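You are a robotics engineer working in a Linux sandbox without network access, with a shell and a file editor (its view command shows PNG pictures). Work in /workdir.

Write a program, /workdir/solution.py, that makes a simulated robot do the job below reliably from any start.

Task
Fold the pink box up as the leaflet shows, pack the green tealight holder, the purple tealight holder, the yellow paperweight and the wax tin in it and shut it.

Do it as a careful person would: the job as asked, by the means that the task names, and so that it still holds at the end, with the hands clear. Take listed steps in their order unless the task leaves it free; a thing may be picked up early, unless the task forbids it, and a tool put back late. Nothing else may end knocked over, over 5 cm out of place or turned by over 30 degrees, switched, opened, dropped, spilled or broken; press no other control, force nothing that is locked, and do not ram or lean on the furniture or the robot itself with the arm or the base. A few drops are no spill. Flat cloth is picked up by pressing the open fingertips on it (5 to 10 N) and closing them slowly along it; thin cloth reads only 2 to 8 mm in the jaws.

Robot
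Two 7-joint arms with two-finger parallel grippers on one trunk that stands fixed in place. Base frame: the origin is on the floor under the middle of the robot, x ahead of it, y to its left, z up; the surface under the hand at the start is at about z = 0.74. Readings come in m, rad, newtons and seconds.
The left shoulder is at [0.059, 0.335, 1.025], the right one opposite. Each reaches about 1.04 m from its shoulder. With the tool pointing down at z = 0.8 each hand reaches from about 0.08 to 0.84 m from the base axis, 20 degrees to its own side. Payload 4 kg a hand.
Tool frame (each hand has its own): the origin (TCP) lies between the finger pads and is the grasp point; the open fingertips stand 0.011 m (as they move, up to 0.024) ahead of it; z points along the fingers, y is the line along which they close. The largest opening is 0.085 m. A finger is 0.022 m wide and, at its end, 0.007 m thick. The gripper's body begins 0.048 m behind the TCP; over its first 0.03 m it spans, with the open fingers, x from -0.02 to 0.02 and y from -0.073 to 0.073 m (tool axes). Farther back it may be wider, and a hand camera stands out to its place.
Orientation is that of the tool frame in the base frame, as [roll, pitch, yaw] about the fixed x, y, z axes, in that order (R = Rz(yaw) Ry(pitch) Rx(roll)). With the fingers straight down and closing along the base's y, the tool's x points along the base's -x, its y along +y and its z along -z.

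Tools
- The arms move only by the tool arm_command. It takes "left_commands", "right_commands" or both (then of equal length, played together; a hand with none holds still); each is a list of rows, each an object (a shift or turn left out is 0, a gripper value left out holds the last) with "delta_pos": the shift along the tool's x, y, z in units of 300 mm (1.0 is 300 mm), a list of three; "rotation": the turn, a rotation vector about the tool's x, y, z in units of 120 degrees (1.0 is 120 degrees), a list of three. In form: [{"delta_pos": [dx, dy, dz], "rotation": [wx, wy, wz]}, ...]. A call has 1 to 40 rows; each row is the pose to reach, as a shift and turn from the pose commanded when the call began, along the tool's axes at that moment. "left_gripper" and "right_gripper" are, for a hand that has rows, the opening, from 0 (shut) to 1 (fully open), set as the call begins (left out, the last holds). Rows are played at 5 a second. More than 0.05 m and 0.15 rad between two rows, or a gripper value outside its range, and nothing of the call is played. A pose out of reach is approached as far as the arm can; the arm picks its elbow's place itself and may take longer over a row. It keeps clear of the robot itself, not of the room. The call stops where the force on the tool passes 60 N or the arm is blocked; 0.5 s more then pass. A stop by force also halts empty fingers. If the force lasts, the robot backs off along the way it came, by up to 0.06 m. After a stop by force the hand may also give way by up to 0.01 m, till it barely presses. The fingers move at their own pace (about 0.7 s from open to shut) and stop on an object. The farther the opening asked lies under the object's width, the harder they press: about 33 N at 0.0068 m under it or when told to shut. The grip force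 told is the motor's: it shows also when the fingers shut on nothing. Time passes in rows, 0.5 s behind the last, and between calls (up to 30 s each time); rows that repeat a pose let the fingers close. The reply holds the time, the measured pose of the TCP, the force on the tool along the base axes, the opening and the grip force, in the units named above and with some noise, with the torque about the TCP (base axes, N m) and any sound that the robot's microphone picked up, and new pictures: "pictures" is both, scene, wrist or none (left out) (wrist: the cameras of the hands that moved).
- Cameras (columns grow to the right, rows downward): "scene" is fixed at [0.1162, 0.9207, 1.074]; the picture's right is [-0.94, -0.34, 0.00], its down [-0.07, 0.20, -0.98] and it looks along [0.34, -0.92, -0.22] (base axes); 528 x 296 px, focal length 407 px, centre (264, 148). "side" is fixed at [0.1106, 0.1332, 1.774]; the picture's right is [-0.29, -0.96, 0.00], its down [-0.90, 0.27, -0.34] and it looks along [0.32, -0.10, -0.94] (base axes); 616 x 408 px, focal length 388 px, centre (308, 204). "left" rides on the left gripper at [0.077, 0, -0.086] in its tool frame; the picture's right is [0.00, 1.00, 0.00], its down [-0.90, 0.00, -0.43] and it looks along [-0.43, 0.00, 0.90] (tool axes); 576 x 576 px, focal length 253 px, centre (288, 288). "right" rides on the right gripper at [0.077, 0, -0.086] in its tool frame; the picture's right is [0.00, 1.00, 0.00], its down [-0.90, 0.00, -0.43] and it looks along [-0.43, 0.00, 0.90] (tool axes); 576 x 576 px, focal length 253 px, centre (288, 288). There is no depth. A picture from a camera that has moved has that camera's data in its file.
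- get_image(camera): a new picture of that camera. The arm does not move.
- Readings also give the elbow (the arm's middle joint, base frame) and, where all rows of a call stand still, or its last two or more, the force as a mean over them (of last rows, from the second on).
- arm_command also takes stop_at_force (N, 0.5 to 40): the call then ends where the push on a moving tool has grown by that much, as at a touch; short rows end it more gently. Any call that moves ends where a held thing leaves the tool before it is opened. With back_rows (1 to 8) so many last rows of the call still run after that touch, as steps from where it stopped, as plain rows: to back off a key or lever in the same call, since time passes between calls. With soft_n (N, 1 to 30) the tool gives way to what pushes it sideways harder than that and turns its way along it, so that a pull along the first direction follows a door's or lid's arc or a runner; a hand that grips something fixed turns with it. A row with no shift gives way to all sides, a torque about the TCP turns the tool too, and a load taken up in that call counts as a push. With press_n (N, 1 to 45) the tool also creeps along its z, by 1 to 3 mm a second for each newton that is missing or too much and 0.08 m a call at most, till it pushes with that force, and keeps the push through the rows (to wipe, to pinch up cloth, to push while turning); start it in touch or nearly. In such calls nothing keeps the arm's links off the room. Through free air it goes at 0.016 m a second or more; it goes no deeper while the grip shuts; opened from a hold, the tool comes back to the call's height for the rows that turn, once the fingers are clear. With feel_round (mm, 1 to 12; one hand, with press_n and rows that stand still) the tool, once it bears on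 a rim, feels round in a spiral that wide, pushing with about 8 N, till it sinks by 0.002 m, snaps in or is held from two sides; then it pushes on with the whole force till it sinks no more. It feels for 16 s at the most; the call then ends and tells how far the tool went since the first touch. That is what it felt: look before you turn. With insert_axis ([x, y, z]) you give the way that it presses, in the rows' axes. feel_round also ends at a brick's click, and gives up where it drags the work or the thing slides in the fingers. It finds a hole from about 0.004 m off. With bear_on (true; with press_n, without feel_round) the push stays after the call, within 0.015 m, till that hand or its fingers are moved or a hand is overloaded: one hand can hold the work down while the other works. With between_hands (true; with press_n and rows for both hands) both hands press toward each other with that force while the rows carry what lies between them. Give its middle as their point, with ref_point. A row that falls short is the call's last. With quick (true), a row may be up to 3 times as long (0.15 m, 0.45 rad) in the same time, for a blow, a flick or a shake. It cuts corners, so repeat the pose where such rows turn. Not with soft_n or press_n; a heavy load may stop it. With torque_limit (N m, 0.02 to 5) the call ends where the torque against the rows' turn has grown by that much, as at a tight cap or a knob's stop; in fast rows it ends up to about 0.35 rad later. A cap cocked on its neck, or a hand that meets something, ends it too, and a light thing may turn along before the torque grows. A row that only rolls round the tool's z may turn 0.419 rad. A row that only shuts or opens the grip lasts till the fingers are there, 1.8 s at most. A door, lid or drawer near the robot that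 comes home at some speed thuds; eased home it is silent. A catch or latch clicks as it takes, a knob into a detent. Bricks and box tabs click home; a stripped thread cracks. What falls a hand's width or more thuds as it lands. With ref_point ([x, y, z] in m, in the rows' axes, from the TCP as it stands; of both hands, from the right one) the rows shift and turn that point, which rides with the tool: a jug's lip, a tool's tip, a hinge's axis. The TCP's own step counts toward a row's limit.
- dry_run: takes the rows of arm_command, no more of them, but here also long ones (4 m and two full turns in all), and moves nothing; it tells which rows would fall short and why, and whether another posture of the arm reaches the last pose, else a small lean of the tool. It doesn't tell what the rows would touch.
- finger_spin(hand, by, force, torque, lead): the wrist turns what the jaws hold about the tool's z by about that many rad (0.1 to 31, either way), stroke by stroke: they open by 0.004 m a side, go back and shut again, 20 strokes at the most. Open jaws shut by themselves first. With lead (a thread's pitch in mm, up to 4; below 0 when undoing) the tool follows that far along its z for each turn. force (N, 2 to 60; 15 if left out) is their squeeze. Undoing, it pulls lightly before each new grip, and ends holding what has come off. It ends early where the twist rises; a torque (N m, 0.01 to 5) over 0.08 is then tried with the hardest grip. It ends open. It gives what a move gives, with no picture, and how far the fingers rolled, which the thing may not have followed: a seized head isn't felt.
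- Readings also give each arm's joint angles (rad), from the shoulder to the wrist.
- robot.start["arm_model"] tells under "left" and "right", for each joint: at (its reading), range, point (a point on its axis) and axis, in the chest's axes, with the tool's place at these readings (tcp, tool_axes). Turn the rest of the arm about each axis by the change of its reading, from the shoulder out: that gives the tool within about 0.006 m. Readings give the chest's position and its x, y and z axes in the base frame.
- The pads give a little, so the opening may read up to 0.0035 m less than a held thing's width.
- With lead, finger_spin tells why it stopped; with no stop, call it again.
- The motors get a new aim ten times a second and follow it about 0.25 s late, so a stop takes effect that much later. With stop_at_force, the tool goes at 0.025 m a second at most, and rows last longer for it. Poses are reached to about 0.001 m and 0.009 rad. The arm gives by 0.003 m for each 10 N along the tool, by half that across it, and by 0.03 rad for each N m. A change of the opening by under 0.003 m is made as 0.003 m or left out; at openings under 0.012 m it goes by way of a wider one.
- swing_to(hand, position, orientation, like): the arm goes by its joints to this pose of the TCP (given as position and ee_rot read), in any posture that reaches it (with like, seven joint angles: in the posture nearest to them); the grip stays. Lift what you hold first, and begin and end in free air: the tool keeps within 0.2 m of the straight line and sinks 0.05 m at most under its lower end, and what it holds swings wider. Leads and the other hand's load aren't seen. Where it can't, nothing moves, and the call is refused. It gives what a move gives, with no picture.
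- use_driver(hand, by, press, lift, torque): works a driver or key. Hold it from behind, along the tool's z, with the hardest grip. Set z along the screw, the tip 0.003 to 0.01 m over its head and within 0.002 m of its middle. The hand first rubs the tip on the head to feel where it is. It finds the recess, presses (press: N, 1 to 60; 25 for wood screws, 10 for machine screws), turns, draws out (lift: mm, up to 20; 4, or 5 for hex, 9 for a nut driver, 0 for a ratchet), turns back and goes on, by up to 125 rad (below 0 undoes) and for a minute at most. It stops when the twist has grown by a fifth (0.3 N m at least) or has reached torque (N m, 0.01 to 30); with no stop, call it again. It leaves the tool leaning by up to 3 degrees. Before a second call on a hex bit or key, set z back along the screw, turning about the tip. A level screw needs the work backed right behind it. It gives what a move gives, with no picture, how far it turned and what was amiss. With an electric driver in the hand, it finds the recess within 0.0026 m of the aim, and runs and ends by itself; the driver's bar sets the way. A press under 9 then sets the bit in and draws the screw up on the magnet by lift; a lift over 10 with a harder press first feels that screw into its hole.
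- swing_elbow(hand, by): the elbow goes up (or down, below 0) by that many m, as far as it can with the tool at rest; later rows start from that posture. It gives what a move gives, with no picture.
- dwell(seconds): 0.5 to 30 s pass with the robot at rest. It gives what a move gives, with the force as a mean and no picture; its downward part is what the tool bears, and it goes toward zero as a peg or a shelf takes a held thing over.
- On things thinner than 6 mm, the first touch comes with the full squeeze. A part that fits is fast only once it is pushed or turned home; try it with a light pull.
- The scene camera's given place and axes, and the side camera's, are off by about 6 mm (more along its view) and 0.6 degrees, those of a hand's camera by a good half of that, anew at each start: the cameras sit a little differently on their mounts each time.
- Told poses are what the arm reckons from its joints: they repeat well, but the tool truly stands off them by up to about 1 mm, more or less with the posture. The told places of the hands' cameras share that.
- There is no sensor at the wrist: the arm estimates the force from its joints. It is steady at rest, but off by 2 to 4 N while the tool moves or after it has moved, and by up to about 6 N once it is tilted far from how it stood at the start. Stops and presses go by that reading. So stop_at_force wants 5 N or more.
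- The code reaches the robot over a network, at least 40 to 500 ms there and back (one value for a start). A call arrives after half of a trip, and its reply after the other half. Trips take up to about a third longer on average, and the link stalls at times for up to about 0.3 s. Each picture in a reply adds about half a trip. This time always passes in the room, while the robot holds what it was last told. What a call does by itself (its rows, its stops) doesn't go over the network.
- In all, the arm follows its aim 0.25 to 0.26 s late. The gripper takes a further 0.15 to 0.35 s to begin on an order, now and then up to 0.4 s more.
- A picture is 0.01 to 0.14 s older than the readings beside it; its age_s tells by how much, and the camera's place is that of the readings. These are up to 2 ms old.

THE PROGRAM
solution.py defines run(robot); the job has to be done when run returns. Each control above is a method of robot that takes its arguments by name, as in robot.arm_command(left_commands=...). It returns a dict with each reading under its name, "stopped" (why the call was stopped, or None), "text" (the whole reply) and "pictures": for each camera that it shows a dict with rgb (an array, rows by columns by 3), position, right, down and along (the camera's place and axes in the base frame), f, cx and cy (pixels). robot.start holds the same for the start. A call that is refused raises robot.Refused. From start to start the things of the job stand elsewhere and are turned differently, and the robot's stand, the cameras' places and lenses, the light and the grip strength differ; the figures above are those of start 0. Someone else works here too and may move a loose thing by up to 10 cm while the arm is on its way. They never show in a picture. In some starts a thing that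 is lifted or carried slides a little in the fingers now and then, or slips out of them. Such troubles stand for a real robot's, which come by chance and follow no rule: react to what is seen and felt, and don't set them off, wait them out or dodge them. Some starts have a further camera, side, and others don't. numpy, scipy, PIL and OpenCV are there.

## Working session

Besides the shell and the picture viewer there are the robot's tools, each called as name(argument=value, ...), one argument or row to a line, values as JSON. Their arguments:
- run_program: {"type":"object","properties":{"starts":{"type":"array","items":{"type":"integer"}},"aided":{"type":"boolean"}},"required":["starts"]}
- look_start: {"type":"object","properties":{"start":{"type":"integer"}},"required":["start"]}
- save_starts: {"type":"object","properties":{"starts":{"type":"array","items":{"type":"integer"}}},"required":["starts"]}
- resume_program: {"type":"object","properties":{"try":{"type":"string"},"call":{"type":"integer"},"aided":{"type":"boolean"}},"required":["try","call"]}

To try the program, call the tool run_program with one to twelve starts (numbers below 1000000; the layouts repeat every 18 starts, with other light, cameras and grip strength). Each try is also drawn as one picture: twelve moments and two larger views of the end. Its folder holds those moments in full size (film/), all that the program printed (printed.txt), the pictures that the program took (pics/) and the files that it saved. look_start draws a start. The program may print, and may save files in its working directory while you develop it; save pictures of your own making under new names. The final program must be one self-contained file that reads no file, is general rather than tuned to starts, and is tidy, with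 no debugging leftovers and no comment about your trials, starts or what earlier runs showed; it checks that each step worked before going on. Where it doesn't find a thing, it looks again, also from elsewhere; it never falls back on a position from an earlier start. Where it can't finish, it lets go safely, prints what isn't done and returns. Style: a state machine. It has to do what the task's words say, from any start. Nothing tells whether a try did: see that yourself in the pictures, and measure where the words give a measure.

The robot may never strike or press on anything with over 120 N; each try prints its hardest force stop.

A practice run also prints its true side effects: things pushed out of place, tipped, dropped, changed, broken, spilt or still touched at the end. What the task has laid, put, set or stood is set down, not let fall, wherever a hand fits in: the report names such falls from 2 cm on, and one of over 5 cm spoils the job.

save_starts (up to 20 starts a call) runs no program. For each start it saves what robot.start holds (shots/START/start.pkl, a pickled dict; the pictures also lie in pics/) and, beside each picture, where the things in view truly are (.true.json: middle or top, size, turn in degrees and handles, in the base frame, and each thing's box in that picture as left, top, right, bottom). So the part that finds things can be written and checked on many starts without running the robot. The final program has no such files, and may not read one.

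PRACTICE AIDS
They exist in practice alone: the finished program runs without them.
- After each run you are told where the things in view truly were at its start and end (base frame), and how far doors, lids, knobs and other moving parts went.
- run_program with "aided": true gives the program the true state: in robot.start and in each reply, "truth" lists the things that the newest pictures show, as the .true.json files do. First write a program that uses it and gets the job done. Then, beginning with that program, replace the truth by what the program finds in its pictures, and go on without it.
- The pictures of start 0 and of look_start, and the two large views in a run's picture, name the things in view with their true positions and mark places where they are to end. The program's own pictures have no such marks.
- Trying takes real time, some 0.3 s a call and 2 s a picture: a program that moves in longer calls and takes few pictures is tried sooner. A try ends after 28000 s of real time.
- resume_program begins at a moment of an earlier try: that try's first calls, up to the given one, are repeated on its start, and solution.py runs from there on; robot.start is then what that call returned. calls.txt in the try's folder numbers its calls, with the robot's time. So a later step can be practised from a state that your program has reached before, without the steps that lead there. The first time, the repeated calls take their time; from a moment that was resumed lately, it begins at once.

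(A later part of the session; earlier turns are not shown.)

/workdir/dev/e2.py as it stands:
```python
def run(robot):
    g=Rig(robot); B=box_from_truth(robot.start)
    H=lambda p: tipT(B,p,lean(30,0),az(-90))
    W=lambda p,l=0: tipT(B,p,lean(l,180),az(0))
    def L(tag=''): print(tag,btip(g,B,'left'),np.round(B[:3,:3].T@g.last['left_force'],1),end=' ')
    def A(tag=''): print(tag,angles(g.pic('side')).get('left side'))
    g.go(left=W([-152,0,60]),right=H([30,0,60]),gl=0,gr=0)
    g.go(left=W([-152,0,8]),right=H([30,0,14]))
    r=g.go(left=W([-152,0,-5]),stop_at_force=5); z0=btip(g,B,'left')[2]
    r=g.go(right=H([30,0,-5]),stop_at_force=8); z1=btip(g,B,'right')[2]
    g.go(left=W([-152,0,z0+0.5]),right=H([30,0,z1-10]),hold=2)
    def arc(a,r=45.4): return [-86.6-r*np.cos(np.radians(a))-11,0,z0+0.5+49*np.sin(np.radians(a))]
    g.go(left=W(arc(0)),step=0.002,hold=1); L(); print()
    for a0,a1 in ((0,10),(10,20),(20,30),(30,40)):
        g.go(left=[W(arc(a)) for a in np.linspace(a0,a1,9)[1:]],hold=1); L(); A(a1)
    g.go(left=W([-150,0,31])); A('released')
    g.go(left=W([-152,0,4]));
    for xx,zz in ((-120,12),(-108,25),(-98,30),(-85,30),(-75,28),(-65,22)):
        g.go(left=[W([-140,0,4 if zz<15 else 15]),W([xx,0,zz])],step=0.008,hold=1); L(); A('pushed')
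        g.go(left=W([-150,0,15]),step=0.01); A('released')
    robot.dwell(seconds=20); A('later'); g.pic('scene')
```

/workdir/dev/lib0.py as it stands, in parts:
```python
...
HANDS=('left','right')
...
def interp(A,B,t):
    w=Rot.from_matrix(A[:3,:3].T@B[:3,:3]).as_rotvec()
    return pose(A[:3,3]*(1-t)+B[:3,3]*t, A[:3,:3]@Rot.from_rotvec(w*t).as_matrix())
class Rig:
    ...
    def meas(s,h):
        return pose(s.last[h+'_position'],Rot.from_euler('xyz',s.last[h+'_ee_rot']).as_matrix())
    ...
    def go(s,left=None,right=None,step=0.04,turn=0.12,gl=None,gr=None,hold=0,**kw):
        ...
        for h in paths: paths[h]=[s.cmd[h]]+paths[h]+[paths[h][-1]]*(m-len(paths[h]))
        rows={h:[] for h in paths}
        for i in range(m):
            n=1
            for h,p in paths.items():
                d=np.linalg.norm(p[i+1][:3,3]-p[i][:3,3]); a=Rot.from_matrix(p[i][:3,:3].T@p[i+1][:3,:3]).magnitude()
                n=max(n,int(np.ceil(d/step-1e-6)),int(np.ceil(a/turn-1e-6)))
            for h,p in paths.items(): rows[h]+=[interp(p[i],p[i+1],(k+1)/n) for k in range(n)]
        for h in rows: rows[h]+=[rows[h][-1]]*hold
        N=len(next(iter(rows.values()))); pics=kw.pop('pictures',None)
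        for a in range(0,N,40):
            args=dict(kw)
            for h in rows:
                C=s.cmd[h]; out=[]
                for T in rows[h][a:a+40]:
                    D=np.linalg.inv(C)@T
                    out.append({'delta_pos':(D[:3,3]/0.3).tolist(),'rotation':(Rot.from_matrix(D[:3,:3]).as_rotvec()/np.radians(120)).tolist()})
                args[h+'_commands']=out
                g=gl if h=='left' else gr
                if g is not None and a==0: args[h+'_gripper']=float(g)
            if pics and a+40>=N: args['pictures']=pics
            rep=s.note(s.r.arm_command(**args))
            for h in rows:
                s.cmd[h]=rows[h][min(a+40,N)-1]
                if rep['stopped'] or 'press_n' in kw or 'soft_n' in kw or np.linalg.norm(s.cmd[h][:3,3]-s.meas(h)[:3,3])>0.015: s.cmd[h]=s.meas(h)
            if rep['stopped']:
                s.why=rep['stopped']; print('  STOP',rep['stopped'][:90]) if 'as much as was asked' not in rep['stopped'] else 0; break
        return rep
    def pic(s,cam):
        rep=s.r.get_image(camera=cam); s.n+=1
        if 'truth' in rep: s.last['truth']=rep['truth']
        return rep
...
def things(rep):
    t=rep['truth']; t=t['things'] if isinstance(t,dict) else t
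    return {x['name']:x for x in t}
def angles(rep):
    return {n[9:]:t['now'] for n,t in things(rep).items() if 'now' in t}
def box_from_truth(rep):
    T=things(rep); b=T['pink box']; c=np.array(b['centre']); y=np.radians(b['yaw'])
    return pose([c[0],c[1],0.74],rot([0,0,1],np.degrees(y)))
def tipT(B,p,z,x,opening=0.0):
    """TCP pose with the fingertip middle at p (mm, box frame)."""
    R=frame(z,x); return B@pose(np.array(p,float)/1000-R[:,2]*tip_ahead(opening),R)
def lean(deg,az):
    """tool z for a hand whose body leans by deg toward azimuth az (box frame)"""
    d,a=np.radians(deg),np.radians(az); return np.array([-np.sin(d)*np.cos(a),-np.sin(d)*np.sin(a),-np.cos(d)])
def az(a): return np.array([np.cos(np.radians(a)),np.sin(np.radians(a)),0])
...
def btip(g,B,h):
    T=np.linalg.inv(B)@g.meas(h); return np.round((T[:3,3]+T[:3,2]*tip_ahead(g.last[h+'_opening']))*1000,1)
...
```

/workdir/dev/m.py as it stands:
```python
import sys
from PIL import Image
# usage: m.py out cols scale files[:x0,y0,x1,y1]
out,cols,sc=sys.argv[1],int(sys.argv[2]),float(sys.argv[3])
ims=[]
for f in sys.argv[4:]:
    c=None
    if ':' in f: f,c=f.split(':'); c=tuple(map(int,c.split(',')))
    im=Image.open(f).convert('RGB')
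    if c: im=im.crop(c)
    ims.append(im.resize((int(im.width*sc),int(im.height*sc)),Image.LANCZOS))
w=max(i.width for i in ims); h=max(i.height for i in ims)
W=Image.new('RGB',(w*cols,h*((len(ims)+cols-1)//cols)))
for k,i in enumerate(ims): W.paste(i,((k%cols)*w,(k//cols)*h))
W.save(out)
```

run_program(
  starts=[17],
  aided=true,
)

```text
start 17: the program ran to its end; ended at 86 s after 44 calls; force stops 0; side effects: post box is still touched; picture: runs/008_start17/film.png
truly, at the start (base frame, m): pink box middle [0.443, -0.035, 0.741], turned -88.0 degrees; green tealight holder middle [0.702, 0.163, 0.751], turned -57.0 degrees; pink box inside top [0.444, -0.035, 0.743], turned -88.0 degrees; purple tealight holder middle [0.342, -0.276, 0.751], turned 19.0 degrees; yellow paperweight middle [0.496, -0.208, 0.749], turned -26.0 degrees; wax tin middle [0.51, 0.189, 0.749], turned 103.0 degrees; pink box right side middle [0.446, -0.146, 0.741], turned to 0.0 degrees (shut 90.0, open 0.0); pink box right back ear middle [0.541, -0.143, 0.741], turned to 0.0 degrees (shut 90.0, open 0.0); pink box right front ear middle [0.348, -0.148, 0.741], turned to -0.0 degrees (shut 90.0, open 0.0); pink box right lid wing middle [0.636, -0.13, 0.741], turned to 0.0 degrees (shut 90.0, open 0.0); folded teal t-shirt middle [0.446, -0.495, 0.771], turned -89.0 degrees; pink box left side middle [0.439, 0.076, 0.741], turned to 0.0 degrees (shut 90.0, open 0.0); folded teal t-shirt middle [0.449, -0.491, 0.75], turned -91.0 degrees; pink box back wall middle [0.539, -0.032, 0.741], turned to -0.0 degrees (shut 90.0, open 0.0); pink box left front ear middle [0.342, 0.074, 0.741], turned to -0.0 degrees (shut 90.0, open 0.0); pink box left back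 ear middle [0.535, 0.079, 0.741], turned to 0.0 degrees (shut 90.0, open 0.0)
truly, at the end (base frame, m): pink box middle [0.443, -0.034, 0.741], turned -88.0 degrees; green tealight holder middle [0.702, 0.163, 0.751], turned -57.0 degrees; pink box inside top [0.445, -0.034, 0.743], turned -88.0 degrees; purple tealight holder middle [0.342, -0.276, 0.751], turned 19.0 degrees; yellow paperweight middle [0.496, -0.208, 0.749], turned -26.0 degrees; wax tin middle [0.51, 0.189, 0.749], turned 103.0 degrees; pink box left side middle [0.44, 0.077, 0.742], turned to 0.0 degrees (shut 90.0, open 0.0); pink box right side middle [0.446, -0.145, 0.742], turned to 0.1 degrees (shut 90.0, open 0.0); pink box back wall middle [0.54, -0.031, 0.741], turned to 0.1 degrees (shut 90.0, open 0.0); pink box front wall middle [0.347, -0.036, 0.741], turned to 0.0 degrees (shut 90.0, open 0.0); pink box left front ear middle [0.343, 0.075, 0.742], turned to -0.0 degrees (shut 90.0, open 0.0); pink box left back ear middle [0.536, 0.08, 0.742], turned to 0.1 degrees (shut 90.0, open 0.0); pink box right back ear middle [0.542, -0.142, 0.742], turned to 0.1 degrees (shut 90.0, open 0.0); pink box right front ear middle [0.349, -0.147, 0.742], turned to 0.0 degrees (shut 90.0, open 0.0); pink box wall top middle [0.319, -0.037, 0.742], turned to -0.0 degrees (shut 90.0, open 0.0); pink box inner wall middle [0.292, -0.038, 0.742], turned to -0.0 degrees (shut 90.0, open 0.0)
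truly, parts that move: pink box right side turns from 90 (shut) to 0 (open) degrees: 0 at the start, 0 to 0.1 on the way, 0.1 at the end; pink box right back ear turns from 90 (shut) to 0 (open) degrees: 0 at the start, 0 to 0.1 on the way, 0.1 at the end; pink box right front ear turns from 90 (shut) to 0 (open) degrees: -0 at the start, -0 to -0 on the way, 0 at the end; pink box right lid wing turns from 90 (shut) to 0 (open) degrees: 0 at the start, 0 to 0 on the way, 0 at the end; pink box left side turns from 90 (shut) to 0 (open) degrees: 0 at the start, 0 to 8.2 on the way, 0 at the end; pink box back wall turns from 90 (shut) to 0 (open) degrees: -0 at the start, -0 to 0.1 on the way, 0.1 at the end; pink box left front ear turns from 90 (shut) to 0 (open) degrees: -0 at the start, -0 to -0 on the way, -0 at the end; pink box left back ear turns from 90 (shut) to 0 (open) degrees: 0 at the start, 0 to 0.1 on the way, 0.1 at the end
 [-147.2    0.     0.2] [-6.  -0.6  2.3] 
 [-146.8    0.     7.1] [-4.6 -0.6 -2.1] 10 8.2
 [-140.7   -0.1   16.8] [ 0.6 -1.9  0.3] 20 0.0
 [-136.8    0.2   24.5] [ 0.1 -0.9  0.3] 30 0.0
 [-132.9   -0.1   31.3] [ 0.3 -0.3  0.3] 40 0.0
released 0.0
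 [-119.9   -0.7   12.2] [ 0.9 -0.6  0.4] pushed 0.0
released 0.0
 [-108.7   -0.2   24.8] [ 0.7 -0.1  0. ] pushed 0.0
released 0.0
 [-98.6  -0.7  30.3] [ 0.7 -0.7  0.9] pushed 0.0
released 0.0
 [-85.   -0.5  29.9] [-0.7  0.8  0.4] pushed 0.0
released 0.0
 [-75.5  -0.4  28.4] [ 1.6 -1.1  1.1] pushed 0.0
released 0.0
 [-65.6   0.1  22. ] [-0.6 -0.6  1.2] pushed 0.0
released 0.0
later 0.0
```

```bash
cd /workdir; python3 - <<'E'
s=open('dev/e2.py').read()
s=s.replace("def arc(a,r=45.4): return [-86.6-r*np.cos(np.radians(a))-11,0,z0+0.5+49*np.sin(np.radians(a))]",
"def arc(a): d=8-a/20; return [-86.6-(49-d)*np.cos(np.radians(a))-11,0,z0-0.8+(49-d*0.7)*np.sin(np.radians(a))]")
s=s.replace("((0,10),(10,20),(20,30),(30,40))","((0,8),(8,16),(16,24),(24,35),(35,50))")
s=s.replace("g.go(left=W([-150,0,31])); A('released')","g.go(left=W([-135,0,50])); a=A('released')\n    if a<3: return")
s=s.replace("""def A(tag=''): print(tag,angles(g.pic('side')).get('left side'))""","""def A(tag=''): a=angles(g.pic('side')).get('left side'); print(tag,a); return a""")
s=s.replace("g.go(left=W([-152,0,4]));","g.go(left=[W([-152,0,50]),W([-152,0,4])])")
s=s.replace("for xx,zz in ((-120,12),(-108,25),(-98,30),(-85,30),(-75,28),(-65,22)):","for xx,zz in ((-108,25),(-98,30),(-85,30),(-75,28),(-65,22)):")
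open('dev/e2.py','w').write(s)
E
cat dev/lib0.py dev/e2.py > solution.py
```

```text
(no output)
```

run_program(
  starts=[17],
  aided=true,
)

```text
start 17: the program ran to its end; ended at 85 s after 42 calls; force stops 0; side effects: post box is still touched; picture: runs/009_start17/film.png
truly, at the start (base frame, m): pink box middle [0.443, -0.035, 0.741], turned -88.0 degrees; green tealight holder middle [0.702, 0.163, 0.751], turned -57.0 degrees; pink box inside top [0.444, -0.035, 0.743], turned -88.0 degrees; purple tealight holder middle [0.342, -0.276, 0.751], turned 19.0 degrees; yellow paperweight middle [0.496, -0.208, 0.749], turned -26.0 degrees; wax tin middle [0.51, 0.189, 0.749], turned 103.0 degrees; pink box right side middle [0.446, -0.146, 0.741], turned to 0.0 degrees (shut 90.0, open 0.0); pink box right back ear middle [0.541, -0.143, 0.741], turned to 0.0 degrees (shut 90.0, open 0.0); pink box right front ear middle [0.348, -0.148, 0.741], turned to -0.0 degrees (shut 90.0, open 0.0); pink box right lid wing middle [0.636, -0.13, 0.741], turned to 0.0 degrees (shut 90.0, open 0.0); folded teal t-shirt middle [0.446, -0.495, 0.771], turned -89.0 degrees; pink box left side middle [0.439, 0.076, 0.741], turned to 0.0 degrees (shut 90.0, open 0.0); folded teal t-shirt middle [0.449, -0.491, 0.75], turned -91.0 degrees; pink box back wall middle [0.539, -0.032, 0.741], turned to -0.0 degrees (shut 90.0, open 0.0); pink box left front ear middle [0.342, 0.074, 0.741], turned to -0.0 degrees (shut 90.0, open 0.0); pink box left back ear middle [0.535, 0.079, 0.741], turned to 0.0 degrees (shut 90.0, open 0.0)
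truly, at the end (base frame, m): pink box middle [0.444, -0.036, 0.741], turned -88.0 degrees; green tealight holder middle [0.702, 0.163, 0.751], turned -57.0 degrees; pink box inside top [0.446, -0.036, 0.743], turned -88.0 degrees; purple tealight holder middle [0.342, -0.276, 0.751], turned 19.0 degrees; yellow paperweight middle [0.496, -0.208, 0.749], turned -26.0 degrees; wax tin middle [0.51, 0.189, 0.749], turned 103.0 degrees; pink box left side middle [0.442, 0.057, 0.765], turned to 75.5 degrees (shut 90.0, open 0.0); pink box right side middle [0.447, -0.147, 0.742], turned to 0.1 degrees (shut 90.0, open 0.0); pink box back wall middle [0.54, -0.033, 0.741], turned to 0.1 degrees (shut 90.0, open 0.0); pink box front wall middle [0.348, -0.038, 0.742], turned to 0.0 degrees (shut 90.0, open 0.0); pink box left front ear middle [0.344, 0.054, 0.765], turned to -0.6 degrees (shut 90.0, open 0.0); pink box left back ear middle [0.537, 0.06, 0.765], turned to -0.6 degrees (shut 90.0, open 0.0); pink box right back ear middle [0.543, -0.144, 0.742], turned to 0.1 degrees (shut 90.0, open 0.0); pink box right front ear middle [0.35, -0.149, 0.742], turned to 0.0 degrees (shut 90.0, open 0.0); pink box wall top middle [0.32, -0.039, 0.742], turned to -0.0 degrees (shut 90.0, open 0.0); pink box inner wall middle [0.292, -0.04, 0.742], turned to -0.0 degrees (shut 90.0, open 0.0)
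truly, parts that move: pink box right side turns from 90 (shut) to 0 (open) degrees: 0 at the start, 0 to 0.1 on the way, 0.1 at the end; pink box right back ear turns from 90 (shut) to 0 (open) degrees: 0 at the start, 0 to 0.1 on the way, 0.1 at the end; pink box right front ear turns from 90 (shut) to 0 (open) degrees: -0 at the start, -0 to -0 on the way, 0 at the end; pink box right lid wing turns from 90 (shut) to 0 (open) degrees: 0 at the start, 0 to 0 on the way, 0 at the end; pink box left side turns from 90 (shut) to 0 (open) degrees: 0 at the start, 0 to 139.8 on the way, 75.5 at the end; pink box back wall turns from 90 (shut) to 0 (open) degrees: -0 at the start, -0 to 0.1 on the way, 0.1 at the end; pink box left front ear turns from 90 (shut) to 0 (open) degrees: -0 at the start, -10.2 to -0 on the way, -0.6 at the end; pink box left back ear turns from 90 (shut) to 0 (open) degrees: 0 at the start, -10.2 to 0.1 on the way, -0.6 at the end
 [-147.1    0.    -0.4] [-12.4  -0.8   6.1] 
 [-147.    -0.     2.8] [-11.    0.2  -0.7] 8 3.9
 [-146.    -0.1    8.6] [-10.7   0.2  -1.1] 16 10.9
 [-144.8   -0.1   14.4] [-10.3   0.1  -0.6] 24 17.9
 [-140.8   -0.2   23.6] [-11.1  -0.1   1.8] 35 29.6
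 [-132.6   -0.2   34.7] [-10.4  -0.9   4.6] 50 45.9
released 19.4
 [-109.4    0.5   26.6] [-3.4  0.2  2.1] pushed 75.1
released 37.3
 [-100.     0.3   29.4] [-2.2 -0.3  0.8] pushed 87.1
released 43.9
 [-87.9  -0.4  28.7] [-4.7  0.2  0.7] pushed 109.1
released 56.4
 [-76.9  -0.7  27.8] [-4.1 -1.1  0.5] pushed 127.8
released 67.0
 [-73.    0.3  22.6] [-11.4  -0.5   5.5] pushed 139.8
released 75.5
later 75.5
```

```bash
cd /workdir
cat >> dev/lib0.py <<'E'
def v3(*a): return np.array(a,float)
def cs(d): return np.cos(np.radians(d)),np.sin(np.radians(d))
class Sec:
    """section across a hinge lying on the table: origin o (mm), u outward azimuth"""
    def __init__(s,B,o,uaz,cam_in=True,z0=0): s.B=B; s.o=v3(o[0],o[1],z0); s.a=uaz; s.u=az(uaz); s.cam=cam_in
    def edge(s,u,w,l=0):
        c,sn=cs(l); n=-c*s.u+sn*v3(0,0,1)
        return tipT(s.B,s.o+u*s.u+v3(0,0,w)-11*n,lean(l,s.a),n if s.cam else -n)
def corner(th,L):
    c,s=cs(th); return L*c+1.5*s,1.5+L*s-1.5*c
def F(g,B,h): return np.round(B[:3,:3].T@np.array(g.last[h+'_force']),1)
def st(g,B,tag=''):
    print(tag,'#%d'%g.n,*['%s%s F%s'%(h[0],btip(g,B,h),F(g,B,h)) for h in HANDS],[l for l in g.last['text'].split('\n') if ':' not in l or any(k in l.lower() for k in ('sound','hear','click','short'))] or '')
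SHORT={'left side':'Ls','right side':'Rs','left front ear':'LF','right front ear':'RF','left back ear':'LB','right back ear':'RB','front wall':'fw','wall top':'top','inner wall':'in','back wall':'bw','lid':'lid','lid flap':'flap','left lid wing':'Lw','right lid wing':'Rw'}
def ang(g,tag='',cams=('side',),only=None):
    A={};b=None
    for c in cams:
        rep=g.pic(c); A.update(angles(rep)); b=things(rep).get('pink box',b)
    A={SHORT[k]:v for k,v in A.items()}
    print('   >>',tag,'#%d'%g.n,' '.join('%s=%.0f'%(k,A[k]) for k in SHORT.values() if k in A and abs(A[k])>0.9 and (only is None or k in only)),b and (b['centre'],b['yaw'],b['tilt']))
    return A
def touch(g,B,h,Tf,z_from,z_to,f=6):
    g.go(**{h:Tf(z_from)}); g.go(**{h:Tf(z_to)},stop_at_force=f); return btip(g,B,h)[2]
E
cat > dev/steps.py <<'E'
def hold(g,B,h,x,y,l,laz,cam,depth=9):
    H=lambda z: tipT(B,[x,y,z],lean(l,laz),az(cam))
    g.go(**{h:H(80),'g'+h[0]:0}); z=touch(g,B,h,H,12,-5)
    g.go(**{h:H(z-depth)}); return H
def side(g,B,sg,peak=160):
    w,h=('left','right') if sg<0 else ('right','left')
    a=180 if sg<0 else 0
    S=Sec(B,(sg*86.6,30),a)
    g.go(**{w:S.edge(55,0,0)+np.pad([[0],[0],[0.08]],((0,1),(3,0))),'g'+w[0]:0})
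    hold(g,B,h,-sg*35,-35,15,180-a,-90)
    z0=touch(g,B,w,lambda z:S.edge(54,z),8,-5); S.o[2]=z0
    def arc(t): d=8-t/20; c,s=cs(t); return S.edge((49-d)*c,-0.8+(49-0.7*d)*s)
    g.go(**{w:[S.edge(54,-0.5),arc(0)]},step=0.004); st(g,B,'edge')
    g.go(**{w:[arc(t) for t in list(np.arange(1.5,15,1.5))+list(np.arange(15,56,2.5))]}); st(g,B,'55'); print(angles(g.last))
    def under(t,d=10):
        l=np.interp(t,[30,90,130,160],[0,15,15,10]); u,z=corner(t,49); c,s=cs(l)
        if t<90-l: return S.edge(u-d*s,z-d*c,l)
        u,z=corner(t,np.interp(t,[120,160],[49-d,46])); return S.edge(u,z,l)
    P=[arc(45),S.edge(44,28),S.edge(53,20),S.edge(52,8)]+[under(t) for t in np.arange(20,peak+1,5)]
    g.go(**{w:P},hold=1); st(g,B,'flat'); ang(g,'flat')
    g.go(**{w:[under(t) for t in np.arange(peak-10,69,-10)]+[S.edge(30,70)]}); ang(g,'rest')
def ear(g,B,sg,fb,wd=16):
    w='left' if sg<0 else 'right'; op=0.05
    hinge=v3(sg*86.6,fb*68.2,0); i=v3(-sg,0,0); o=v3(0,fb,0)
    T=lambda c,z,opn=op: tipT(B,[c[0],c[1],z],lean(0,0),az(-90),opn)
    def at(phi,rho=42):
        c,s=cs(phi); d=c*o+s*i; m=-c*i+s*o
        pts=[(a*i+b*o) for a,b in ((0,11),(0,-11),(7.5,11),(7.5,-11),(13.5,7.5),(13.5,-7.5))]
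        k=min(pts,key=lambda p:p@m+1e-3*(p@d))
        soft=np.array([np.exp(-(p@m)/2) for p in pts]); kk=sum(p*x for p,x in zip(pts,soft))/soft.sum()
        f=hinge+(rho-kk@d)*d+(1.5-k@m)*m
        return f-i*op*500
    g.go(**{w:T(at(-22),75),'g'+w[0]:op/0.085})
    c=hinge+i*(wd/2-1.5)-o*(38-11)
    g.go(**{w:[T(at(-22),27)]+[T(at(p),27) for p in range(-10,131,10)]+[T(c,27)]},hold=1); st(g,B,'ear'); ang(g,'pushed')
    g.go(**{w:T(c,27),'g'+w[0]:wd/85},hold=3); st(g,B,'pinch'); print(g.last[w+'_opening']); ang(g,'pinched')
    g.go(**{w:T(c,27),'g'+w[0]:op/0.085},hold=2)
    g.go(**{w:[T(at(p),27) for p in range(130,69,-15)]+[T(at(70),75)]}); ang(g,'rest')
def up(g,*hs,dz=0.09):
    P={}
    for h in hs: P[h]=g.cmd[h].copy(); P[h][2,3]+=dz
    g.go(**P)
E
cat > dev/e4.py <<'E'
def run(robot):
    g=Rig(robot); B=box_from_truth(robot.start)
    side(g,B,-1)
    up(g,'left','right'); g.go(left=tipT(B,[-150,0,120],lean(0,0),az(-90)))
    side(g,B,1)
    g.go(right=tipT(B,[150,0,100],lean(0,0),az(-90)))
    ear(g,B,1,-1); ear(g,B,1,1)
E
cat dev/lib0.py dev/steps.py dev/e4.py > solution.py
```

```text
(no output)
```

run_program(
  starts=[7],
  aided=true,
)

```text
start 7: the program ran to its end; ended at 99 s after 45 calls; force stops 0; side effects: post box is still touched; picture: runs/010_start7/film.png
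truly, at the start (base frame, m): pink box middle [0.427, 0.036, 0.741], turned -103.0 degrees; green tealight holder middle [0.514, 0.244, 0.751], turned 124.0 degrees; pink box inside top [0.429, 0.035, 0.743], turned -103.0 degrees; purple tealight holder middle [0.476, -0.268, 0.751], turned -67.0 degrees; yellow paperweight middle [0.383, -0.204, 0.749], turned 157.0 degrees; wax tin middle [0.367, 0.279, 0.749], turned -1.0 degrees; pink box right back ear middle [0.495, -0.094, 0.741], turned to 0.0 degrees (shut 90.0, open 0.0); pink box right lid wing middle [0.59, -0.106, 0.741], turned to 0.0 degrees (shut 90.0, open 0.0); pink box left side middle [0.453, 0.144, 0.741], turned to 0.0 degrees (shut 90.0, open 0.0); pink box left front ear middle [0.358, 0.166, 0.741], turned to -0.0 degrees (shut 90.0, open 0.0); pink box left back ear middle [0.546, 0.122, 0.741], turned to 0.0 degrees (shut 90.0, open 0.0); pink box right side middle [0.402, -0.073, 0.741], turned to 0.0 degrees (shut 90.0, open 0.0); pink box back wall middle [0.521, 0.014, 0.741], turned to -0.0 degrees (shut 90.0, open 0.0); pink box lid middle [0.61, -0.007, 0.741], turned to 0.0 degrees (shut 90.0, open 0.0); pink box left lid wing middle [0.635, 0.09, 0.741], turned to 0.0 degrees (shut 90.0, open 0.0); pink box lid flap middle [0.694, -0.027, 0.741], turned to 0.0 degrees (shut 90.0, open 0.0)
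truly, at the end (base frame, m): pink box middle [0.426, 0.028, 0.741], turned -104.0 degrees; green tealight holder middle [0.43, 0.26, 0.751], turned 123.0 degrees; pink box inside top [0.428, 0.028, 0.743], turned -104.0 degrees; purple tealight holder middle [0.476, -0.268, 0.751], turned -67.0 degrees; yellow paperweight middle [0.383, -0.204, 0.749], turned 157.0 degrees; wax tin middle [0.367, 0.279, 0.749], turned -1.0 degrees; pink box left side middle [0.453, 0.136, 0.742], turned to 0.8 degrees (shut 90.0, open 0.0); pink box front wall middle [0.333, 0.051, 0.742], turned to 0.0 degrees (shut 90.0, open 0.0); pink box left front ear middle [0.358, 0.159, 0.742], turned to 0.0 degrees (shut 90.0, open 0.0); pink box wall top middle [0.306, 0.058, 0.742], turned to -0.0 degrees (shut 90.0, open 0.0); pink box right back ear middle [0.492, -0.103, 0.742], turned to 0.0 degrees (shut 90.0, open 0.0); pink box back wall middle [0.519, 0.005, 0.741], turned to 0.0 degrees (shut 90.0, open 0.0); pink box inner wall middle [0.279, 0.065, 0.742], turned to -0.0 degrees (shut 90.0, open 0.0); pink box right lid wing middle [0.586, -0.115, 0.742], turned to 0.0 degrees (shut 90.0, open 0.0); pink box right side middle [0.399, -0.08, 0.742], turned to 0.1 degrees (shut 90.0, open 0.0); pink box left back ear middle [0.546, 0.113, 0.742], turned to 0.1 degrees (shut 90.0, open 0.0)
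truly, parts that move: pink box right back ear turns from 90 (shut) to 0 (open) degrees: 0 at the start, 0 to 0 on the way, 0 at the end; pink box right lid wing turns from 90 (shut) to 0 (open) degrees: 0 at the start, 0 to 0 on the way, 0 at the end; pink box left side turns from 90 (shut) to 0 (open) degrees: 0 at the start, 0 to 0.8 on the way, 0.8 at the end; pink box left front ear turns from 90 (shut) to 0 (open) degrees: -0 at the start, -0 to -0 on the way, 0 at the end; pink box left back ear turns from 90 (shut) to 0 (open) degrees: 0 at the start, 0 to 0.1 on the way, 0.1 at the end; pink box right side turns from 90 (shut) to 0 (open) degrees: 0 at the start, 0 to 0.1 on the way, 0.1 at the end; pink box back wall turns from 90 (shut) to 0 (open) degrees: -0 at the start, -0 to -0 on the way, 0 at the end; pink box lid turns from 90 (shut) to 0 (open) degrees: 0 at the start, 0 to 0 on the way, -0 at the end
edge #8 l[-142.1   31.5   -0.3] F[-4.1  0.4  1.7] r[ 35.7 -35.1   3.3] F[ 3.4 -1.   3.4] 
55 #9 l[-123.1   30.5   36. ] F[ 0.3  0.1 -0.4] r[ 35.3 -34.5   3.5] F[ 3.  -0.4  3.3] 
{'left side': 0.8, 'front wall': 0.0, 'right side': 0.1, 'left back ear': 0.1, 'wall top': -0.0, 'right front ear': 0.0, 'inner wall': -0.0, 'back wall': 0.0, 'left front ear': 0.0, 'right back ear': 0.0}
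flat #10 l[-55.1  31.1  16.1] F[ 0.   0.  -1.2] r[ 35.1 -34.5   3.5] F[ 2.6 -0.2  3. ] 
   >> flat #11  ([0.426, 0.029, 0.741], -104.0, 0)
   >> rest #13  ([0.426, 0.029, 0.741], -104.0, 0)
edge #23 l[-35.7 -34.1   2. ] F[-3.2 -3.5 21.1] r[137.7  29.9  10.3] F[-0.8 -0.9  1. ] 
55 #24 l[-35.7 -34.    2. ] F[-2.8 -3.3 21.2] r[122.3  29.9  48.1] F[1.8 0.7 0. ] 
{'left side': 0.8, 'right side': 0.1, 'front wall': 0.0, 'left front ear': 0.0, 'right back ear': 0.0, 'wall top': -0.0, 'inner wall': -0.0, 'back wall': 0.0, 'right front ear': 0.0, 'left back ear': 0.1}
flat #25 l[-35.4 -33.8   2. ] F[-2.6 -3.3 21. ] r[54.6 30.2 28.6] F[ 0.8 -0.5  0. ] 
   >> flat #26  ([0.426, 0.029, 0.741], -104.0, 0)
   >> rest #28  ([0.426, 0.029, 0.741], -104.0, 0)
ear #31 l[-35.1 -33.7   1.9] F[-2.3 -3.1 20.9] r[ 79.5 -40.8  35.5] F[1.5 0.6 0.2] 
   >> pushed #32  ([0.426, 0.028, 0.741], -104.0, 0)
pinch #33 l[-35.  -33.7   1.9] F[-2.4 -2.7 20.9] r[ 79.5 -41.1  32.5] F[1.5 0.6 0.2] 
0.0163
   >> pinched #34  ([0.426, 0.028, 0.741], -104.0, 0)
   >> rest #37  ([0.426, 0.028, 0.741], -104.0, 0)
ear #39 l[-34.9 -33.6   1.9] F[-2.1 -2.8 20.7] r[79.1 41.4 35.4] F[ 2.  -0.2  1.2] 
   >> pushed #40  ([0.426, 0.028, 0.741], -104.0, 0)
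pinch #41 l[-34.8 -33.5   1.9] F[-1.8 -2.7 20.7] r[79.1 41.3 32. ] F[ 1.9 -0.1  1.2] 
0.016
   >> pinched #42  ([0.426, 0.028, 0.741], -104.0, 0)
   >> rest #45  ([0.426, 0.028, 0.741], -104.0, 0)
```

```bash
cd /workdir; python3 - <<'E'
s=open('dev/lib0.py').read()
s=s.replace("""            for h in rows:
                s.cmd[h]=rows[h][min(a+40,N)-1]
""","""            with open('log.txt','a') as f:
                f.write('#%d t=%.1f rows=%d %s\\n'%(s.n,rep['t'],min(40,N-a),kw))
                for h in rows: f.write('   %s want %s err %s rot %.1f F %s q %s\\n'%(h,rows[h][min(a+40,N)-1][:3,3],np.round(1000*(s.meas(h)[:3,3]-rows[h][min(a+40,N)-1][:3,3]),1),np.degrees(Rot.from_matrix(s.meas(h)[:3,:3].T@rows[h][min(a+40,N)-1][:3,:3]).magnitude()),rep[h+'_force'],rep[h+'_joint angles']))
                for l in rep['text'].split('\\n'):
                    if not l.startswith(('t:','left_','right_','chest','left joints','right joints')): f.write('   ! '+l+'\\n')
            for h in rows:
                s.cmd[h]=rows[h][min(a+40,N)-1]
""")
open('dev/lib0.py','w').write(s)
E
cat > dev/e4.py <<'E'
def run(robot):
    g=Rig(robot); B=box_from_truth(robot.start)
    S=Sec(B,(-86.6,30),180)
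    g.go(left=S.edge(55,80),gl=0)
    hold(g,B,'right',35,-35,15,0,-90); st(g,B)
    up(g,'left','right'); g.go(left=tipT(B,[-150,0,120],lean(0,0),az(-90)))
    S=Sec(B,(86.6,30),0)
    g.go(right=S.edge(55,80))
    hold(g,B,'left',-35,-35,15,180,-90); st(g,B)
    z0=touch(g,B,'right',lambda z:S.edge(54,z),8,-5); st(g,B)
E
cat dev/lib0.py dev/steps.py dev/e4.py > solution.py
```

```text
(no output)
```

run_program(
  starts=[7],
)

```text
start 7: the program crashed; ended at 0 s after 0 calls; force stops 0; side effects: none; picture: runs/011_start7/film.png
truly, at the start (base frame, m): pink box middle [0.427, 0.036, 0.741], turned -103.0 degrees; green tealight holder middle [0.514, 0.244, 0.751], turned 124.0 degrees; pink box inside top [0.429, 0.035, 0.743], turned -103.0 degrees; purple tealight holder middle [0.476, -0.268, 0.751], turned -67.0 degrees; yellow paperweight middle [0.383, -0.204, 0.749], turned 157.0 degrees; wax tin middle [0.367, 0.279, 0.749], turned -1.0 degrees; pink box right back ear middle [0.495, -0.094, 0.741], turned to 0.0 degrees (shut 90.0, open 0.0); pink box right lid wing middle [0.59, -0.106, 0.741], turned to 0.0 degrees (shut 90.0, open 0.0); pink box left side middle [0.453, 0.144, 0.741], turned to 0.0 degrees (shut 90.0, open 0.0); pink box left front ear middle [0.358, 0.166, 0.741], turned to -0.0 degrees (shut 90.0, open 0.0); pink box left back ear middle [0.546, 0.122, 0.741], turned to 0.0 degrees (shut 90.0, open 0.0); pink box right side middle [0.402, -0.073, 0.741], turned to 0.0 degrees (shut 90.0, open 0.0); pink box back wall middle [0.521, 0.014, 0.741], turned to -0.0 degrees (shut 90.0, open 0.0); pink box lid middle [0.61, -0.007, 0.741], turned to 0.0 degrees (shut 90.0, open 0.0); pink box left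 lid wing middle [0.635, 0.09, 0.741], turned to 0.0 degrees (shut 90.0, open 0.0); pink box lid flap middle [0.694, -0.027, 0.741], turned to 0.0 degrees (shut 90.0, open 0.0)
truly, at the end (base frame, m): pink box middle [0.427, 0.036, 0.741], turned -103.0 degrees; green tealight holder middle [0.514, 0.244, 0.751], turned 124.0 degrees; pink box inside top [0.429, 0.035, 0.743], turned -103.0 degrees; purple tealight holder middle [0.476, -0.268, 0.751], turned -67.0 degrees; yellow paperweight middle [0.383, -0.204, 0.749], turned 157.0 degrees; wax tin middle [0.367, 0.279, 0.749], turned -1.0 degrees; pink box right back ear middle [0.495, -0.094, 0.741], turned to 0.0 degrees (shut 90.0, open 0.0); pink box right lid wing middle [0.59, -0.106, 0.741], turned to 0.0 degrees (shut 90.0, open 0.0); pink box left side middle [0.453, 0.144, 0.741], turned to 0.0 degrees (shut 90.0, open 0.0); pink box left front ear middle [0.358, 0.166, 0.741], turned to -0.0 degrees (shut 90.0, open 0.0); pink box left back ear middle [0.546, 0.122, 0.741], turned to 0.0 degrees (shut 90.0, open 0.0); pink box right side middle [0.402, -0.073, 0.741], turned to 0.0 degrees (shut 90.0, open 0.0); pink box back wall middle [0.521, 0.014, 0.741], turned to -0.0 degrees (shut 90.0, open 0.0); pink box lid middle [0.61, -0.007, 0.741], turned to 0.0 degrees (shut 90.0, open 0.0); pink box left lid wing middle [0.635, 0.09, 0.741], turned to 0.0 degrees (shut 90.0, open 0.0); pink box lid flap middle [0.694, -0.027, 0.741], turned to 0.0 degrees (shut 90.0, open 0.0)
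truly, parts that move: pink box right back ear turns from 90 (shut) to 0 (open) degrees: 0 at the start, 0 to 0 on the way, 0 at the end; pink box right lid wing turns from 90 (shut) to 0 (open) degrees: 0 at the start, 0 to 0 on the way, 0 at the end; pink box left side turns from 90 (shut) to 0 (open) degrees: 0 at the start, 0 to 0 on the way, 0 at the end; pink box left front ear turns from 90 (shut) to 0 (open) degrees: -0 at the start, -0 to -0 on the way, -0 at the end; pink box left back ear turns from 90 (shut) to 0 (open) degrees: 0 at the start, 0 to 0 on the way, 0 at the end; pink box right side turns from 90 (shut) to 0 (open) degrees: 0 at the start, 0 to 0 on the way, 0 at the end; pink box back wall turns from 90 (shut) to 0 (open) degrees: -0 at the start, -0 to -0 on the way, -0 at the end; pink box lid turns from 90 (shut) to 0 (open) degrees: 0 at the start, 0 to 0 on the way, 0 at the end
Traceback (most recent call last):
  File "solution.py", line 158, in run
    g=Rig(robot); B=box_from_truth(robot.start)
                    ~~~~~~~~~~~~~~^^^^^^^^^^^^^
  File "solution.py", line 74, in box_from_truth
    T=things(rep); b=T['pink box']; c=np.array(b['centre']); y=np.radians(b['yaw'])
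  File "solution.py", line 69, in things
    t=rep['truth']; t=t['things'] if isinstance(t,dict) else t
      ~~~^^^^^^^^^
KeyError: 'truth'
```

run_program(
  starts=[7],
  aided=true,
)

```text
start 7: the program ran to its end; ended at 26 s after 14 calls; force stops 0; side effects: post box is still touched; picture: runs/012_start7/film.png
truly, at the start (base frame, m): pink box middle [0.427, 0.036, 0.741], turned -103.0 degrees; green tealight holder middle [0.514, 0.244, 0.751], turned 124.0 degrees; pink box inside top [0.429, 0.035, 0.743], turned -103.0 degrees; purple tealight holder middle [0.476, -0.268, 0.751], turned -67.0 degrees; yellow paperweight middle [0.383, -0.204, 0.749], turned 157.0 degrees; wax tin middle [0.367, 0.279, 0.749], turned -1.0 degrees; pink box right back ear middle [0.495, -0.094, 0.741], turned to 0.0 degrees (shut 90.0, open 0.0); pink box right lid wing middle [0.59, -0.106, 0.741], turned to 0.0 degrees (shut 90.0, open 0.0); pink box left side middle [0.453, 0.144, 0.741], turned to 0.0 degrees (shut 90.0, open 0.0); pink box left front ear middle [0.358, 0.166, 0.741], turned to -0.0 degrees (shut 90.0, open 0.0); pink box left back ear middle [0.546, 0.122, 0.741], turned to 0.0 degrees (shut 90.0, open 0.0); pink box right side middle [0.402, -0.073, 0.741], turned to 0.0 degrees (shut 90.0, open 0.0); pink box back wall middle [0.521, 0.014, 0.741], turned to -0.0 degrees (shut 90.0, open 0.0); pink box lid middle [0.61, -0.007, 0.741], turned to 0.0 degrees (shut 90.0, open 0.0); pink box left lid wing middle [0.635, 0.09, 0.741], turned to 0.0 degrees (shut 90.0, open 0.0); pink box lid flap middle [0.694, -0.027, 0.741], turned to 0.0 degrees (shut 90.0, open 0.0)
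truly, at the end (base frame, m): pink box middle [0.428, 0.036, 0.741], turned -103.0 degrees; green tealight holder middle [0.514, 0.244, 0.751], turned 124.0 degrees; pink box inside top [0.429, 0.036, 0.743], turned -103.0 degrees; purple tealight holder middle [0.476, -0.268, 0.751], turned -67.0 degrees; yellow paperweight middle [0.383, -0.204, 0.749], turned 157.0 degrees; wax tin middle [0.367, 0.279, 0.749], turned -1.0 degrees; pink box right side middle [0.402, -0.072, 0.742], turned to 0.0 degrees (shut 90.0, open 0.0); pink box front wall middle [0.334, 0.058, 0.742], turned to 0.0 degrees (shut 90.0, open 0.0); pink box right back ear middle [0.495, -0.094, 0.742], turned to 0.0 degrees (shut 90.0, open 0.0); pink box left side middle [0.453, 0.144, 0.742], turned to 0.0 degrees (shut 90.0, open 0.0); pink box left front ear middle [0.358, 0.166, 0.742], turned to 0.0 degrees (shut 90.0, open 0.0); pink box wall top middle [0.307, 0.064, 0.742], turned to -0.0 degrees (shut 90.0, open 0.0); pink box inner wall middle [0.28, 0.071, 0.742], turned to -0.0 degrees (shut 90.0, open 0.0); pink box right front ear middle [0.307, -0.05, 0.742], turned to 0.0 degrees (shut 90.0, open 0.0); pink box back wall middle [0.521, 0.014, 0.742], turned to 0.0 degrees (shut 90.0, open 0.0); pink box left back ear middle [0.546, 0.122, 0.742], turned to 0.0 degrees (shut 90.0, open 0.0)
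truly, parts that move: pink box right back ear turns from 90 (shut) to 0 (open) degrees: 0 at the start, 0 to 0 on the way, 0 at the end; pink box right lid wing turns from 90 (shut) to 0 (open) degrees: 0 at the start, 0 to 0 on the way, 0 at the end; pink box left side turns from 90 (shut) to 0 (open) degrees: 0 at the start, 0 to 0 on the way, 0 at the end; pink box left front ear turns from 90 (shut) to 0 (open) degrees: -0 at the start, -0 to -0 on the way, 0 at the end; pink box left back ear turns from 90 (shut) to 0 (open) degrees: 0 at the start, 0 to 0 on the way, 0 at the end; pink box right side turns from 90 (shut) to 0 (open) degrees: 0 at the start, 0 to 0 on the way, 0 at the end; pink box back wall turns from 90 (shut) to 0 (open) degrees: -0 at the start, -0 to -0 on the way, 0 at the end; pink box lid turns from 90 (shut) to 0 (open) degrees: 0 at the start, 0 to 0 on the way, 0 at the end
 #5 l[-152.6   30.2   80.2] F[ 1.1  0.2 -1. ] r[ 34.7 -34.7   2.6] F[ 8.3 -1.2 17.3] 
 #12 l[-34.9 -34.3   2.2] F[-2.2 -2.3 20.2] r[152.9  29.9  79.5] F[ 1.4 -1.6  0.4] 
 #14 l[-35.3 -34.3   2.7] F[ 0.  -0.2  4.6] r[151.5  29.9  -0. ] F[0.3 0.4 2.1]
```

```bash
cd /workdir; cat $(ls -d runs/* | tail -1)/log.txt | cut -c1-330
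```

```text
#1 t=3.3 rows=12 {}
   left want [0.4906 0.1779 0.8442] err [ 0.3 -0.  -0.1] rot 0.3 F [-0.5, -1.0, -0.9] q [0.01, 0.653, -0.503, 1.751, 0.407, 0.843, 1.093]
#2 t=5.8 rows=8 {}
   right want [0.3836 0.0037 0.8434] err [-0.5 -0.4  0.4] rot 0.3 F [-2.2, -1.3, -1.2] q [0.26, 0.607, -0.625, 1.955, 0.431, 0.489, 1.799]
#3 t=7.0 rows=2 {}
   right want [0.3836 0.0037 0.7754] err [-0.4 -0.4  0.4] rot 0.2 F [-2.5, -0.9, -0.7] q [0.368, 0.728, -0.468, 2.005, 0.538, 0.291, 1.719]
#4 t=8.6 rows=1 {'stop_at_force': 6}
   right want [0.3836 0.0037 0.7584] err [-0.1 -0.5  8.4] rot 0.3 F [-0.9, -2.4, 1.1] q [0.386, 0.744, -0.443, 2.009, 0.552, 0.267, 1.707]
   ! stopped in row 1 (right hand): the force on the tool changed by as much as was asked; the commanded pose now lies on the row's line, as far along as the tool got
#5 t=9.5 rows=1 {}
   right want [0.3836 0.0037 0.7578] err [0.3 0.  8.2] rot 0.4 F [-3.0, -7.8, 17.3] q [0.386, 0.744, -0.436, 2.016, 0.553, 0.246, 1.7]
#6 t=10.9 rows=3 {}
   left want [0.4906 0.1779 0.9342] err [-0.3  0.2  0.2] rot 0.3 F [0.7, -0.4, -0.8] q [-0.038, 0.524, -0.571, 1.632, 0.314, 1.077, 1.173]
   right want [0.3836 0.0037 0.8478] err [-0.   0.4  0.1] rot 0.4 F [0.4, -0.7, 1.2] q [0.234, 0.607, -0.656, 1.953, 0.452, 0.496, 1.773]
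#7 t=14.5 rows=14 {}
   left want [0.4607 0.1822 0.8842] err [0.7 0.  0.6] rot 0.3 F [1.1, -0.2, -0.1] q [-0.253, 0.674, -0.948, 1.794, 0.644, 1.016, 2.416]
#8 t=18.0 rows=14 {}
   right want [ 0.4219 -0.1194  0.8442] err [ 0.3 -0.3 -0.3] rot 0.4 F [-1.6, -0.3, -0.7] q [0.436, 0.531, -0.12, 1.89, 0.089, 0.724, 0.731]
#9 t=19.6 rows=4 {}
   left want [0.4022 0.0841 0.8434] err [ 0.7 -0.6 -0.6] rot 0.4 F [0.2, -1.0, 0.4] q [-0.206, 0.764, -0.993, 1.948, 0.613, 0.702, 2.292]
#10 t=20.8 rows=2 {}
   left want [0.4022 0.0841 0.7754] err [-0.3 -0.1 -0.4] rot 0.3 F [1.0, -0.8, 0.5] q [-0.113, 0.864, -0.833, 2.0, 0.747, 0.525, 2.215]
#11 t=22.3 rows=1 {'stop_at_force': 6}
   left want [0.4022 0.0841 0.7584] err [ 0.8 -0.3  8. ] rot 0.4 F [-0.7, 1.2, 2.0] q [-0.098, 0.878, -0.81, 2.0, 0.766, 0.504, 2.203]
   ! stopped in row 1 (left hand): the force on the tool changed by as much as was asked; the commanded pose now lies on the row's line, as far along as the tool got
#12 t=23.3 rows=1 {}
   left want [0.4022 0.0841 0.7574] err [ 0.4 -0.1  8.2] rot 0.6 F [-1.7, 2.7, 20.2] q [-0.101, 0.876, -0.805, 2.012, 0.778, 0.48, 2.199]
#13 t=24.5 rows=2 {}
   right want [ 0.4221 -0.1185  0.7722] err [-0.1  0.3 -0.7] rot 0.3 F [-0.9, -1.1, -1.6] q [0.456, 0.679, -0.099, 1.943, 0.119, 0.525, 0.705]
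#14 t=25.9 rows=1 {'stop_at_force': 6}
   right want [ 0.4221 -0.1185  0.7592] err [-0.   0.1  5. ] rot 0.3 F [0.3, -0.4, 2.1] q [0.457, 0.695, -0.096, 1.946, 0.124, 0.504, 0.702]
   ! stopped in row 1 (right hand): the force on the tool changed by as much as was asked; the commanded pose now lies on the row's line, as far along as the tool got
```

```bash
cd /workdir
python3 - <<'E'
s=open('dev/lib0.py').read()
s=s.replace("            if rep['stopped']:\n","            if rep['stopped']:\n                s.cmd={h:s.meas(h) for h in HANDS}\n")
open('dev/lib0.py','w').write(s)
s=open('dev/steps.py').read()
s=s.replace("""    hold(g,B,h,-sg*35,-35,15,180-a,-90)
    z0=touch(g,B,w,lambda z:S.edge(54,z),8,-5); S.o[2]=z0
""","""    z0=touch(g,B,w,lambda z:S.edge(54,z),8,-5); S.o[2]=z0; g.go(**{w:S.edge(54,2)})
    hold(g,B,h,-sg*35,-35,15,180-a,-90,10)
""")
s=s.replace("print(angles(g.last))","live(g)")
s=s.replace("st(g,B,'flat'); ang(g,'flat')","st(g,B,'flat'); live(g)").replace("ang(g,'pushed')","live(g)").replace("ang(g,'pinched')","live(g)")
open('dev/steps.py','w').write(s)
E
cat >> dev/lib0.py <<'E'
def live(g,tag=''):
    A={SHORT[k]:v for k,v in angles(g.last).items()}
    print('    >',tag,' '.join('%s=%.0f'%(k,A[k]) for k in SHORT.values() if k in A and abs(A[k])>0.9)); return A
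E
cat > dev/e4.py <<'E'
def run(robot):
    g=Rig(robot); B=box_from_truth(robot.start)
    side(g,B,-1)
    up(g,'left','right'); g.go(left=tipT(B,[-150,0,120],lean(0,0),az(-90)))
    side(g,B,1)
    g.go(right=tipT(B,[150,0,100],lean(0,0),az(-90)))
    ear(g,B,1,-1); ear(g,B,1,1)
E
cat dev/lib0.py dev/steps.py dev/e4.py > solution.py
```

```text
(no output)
```

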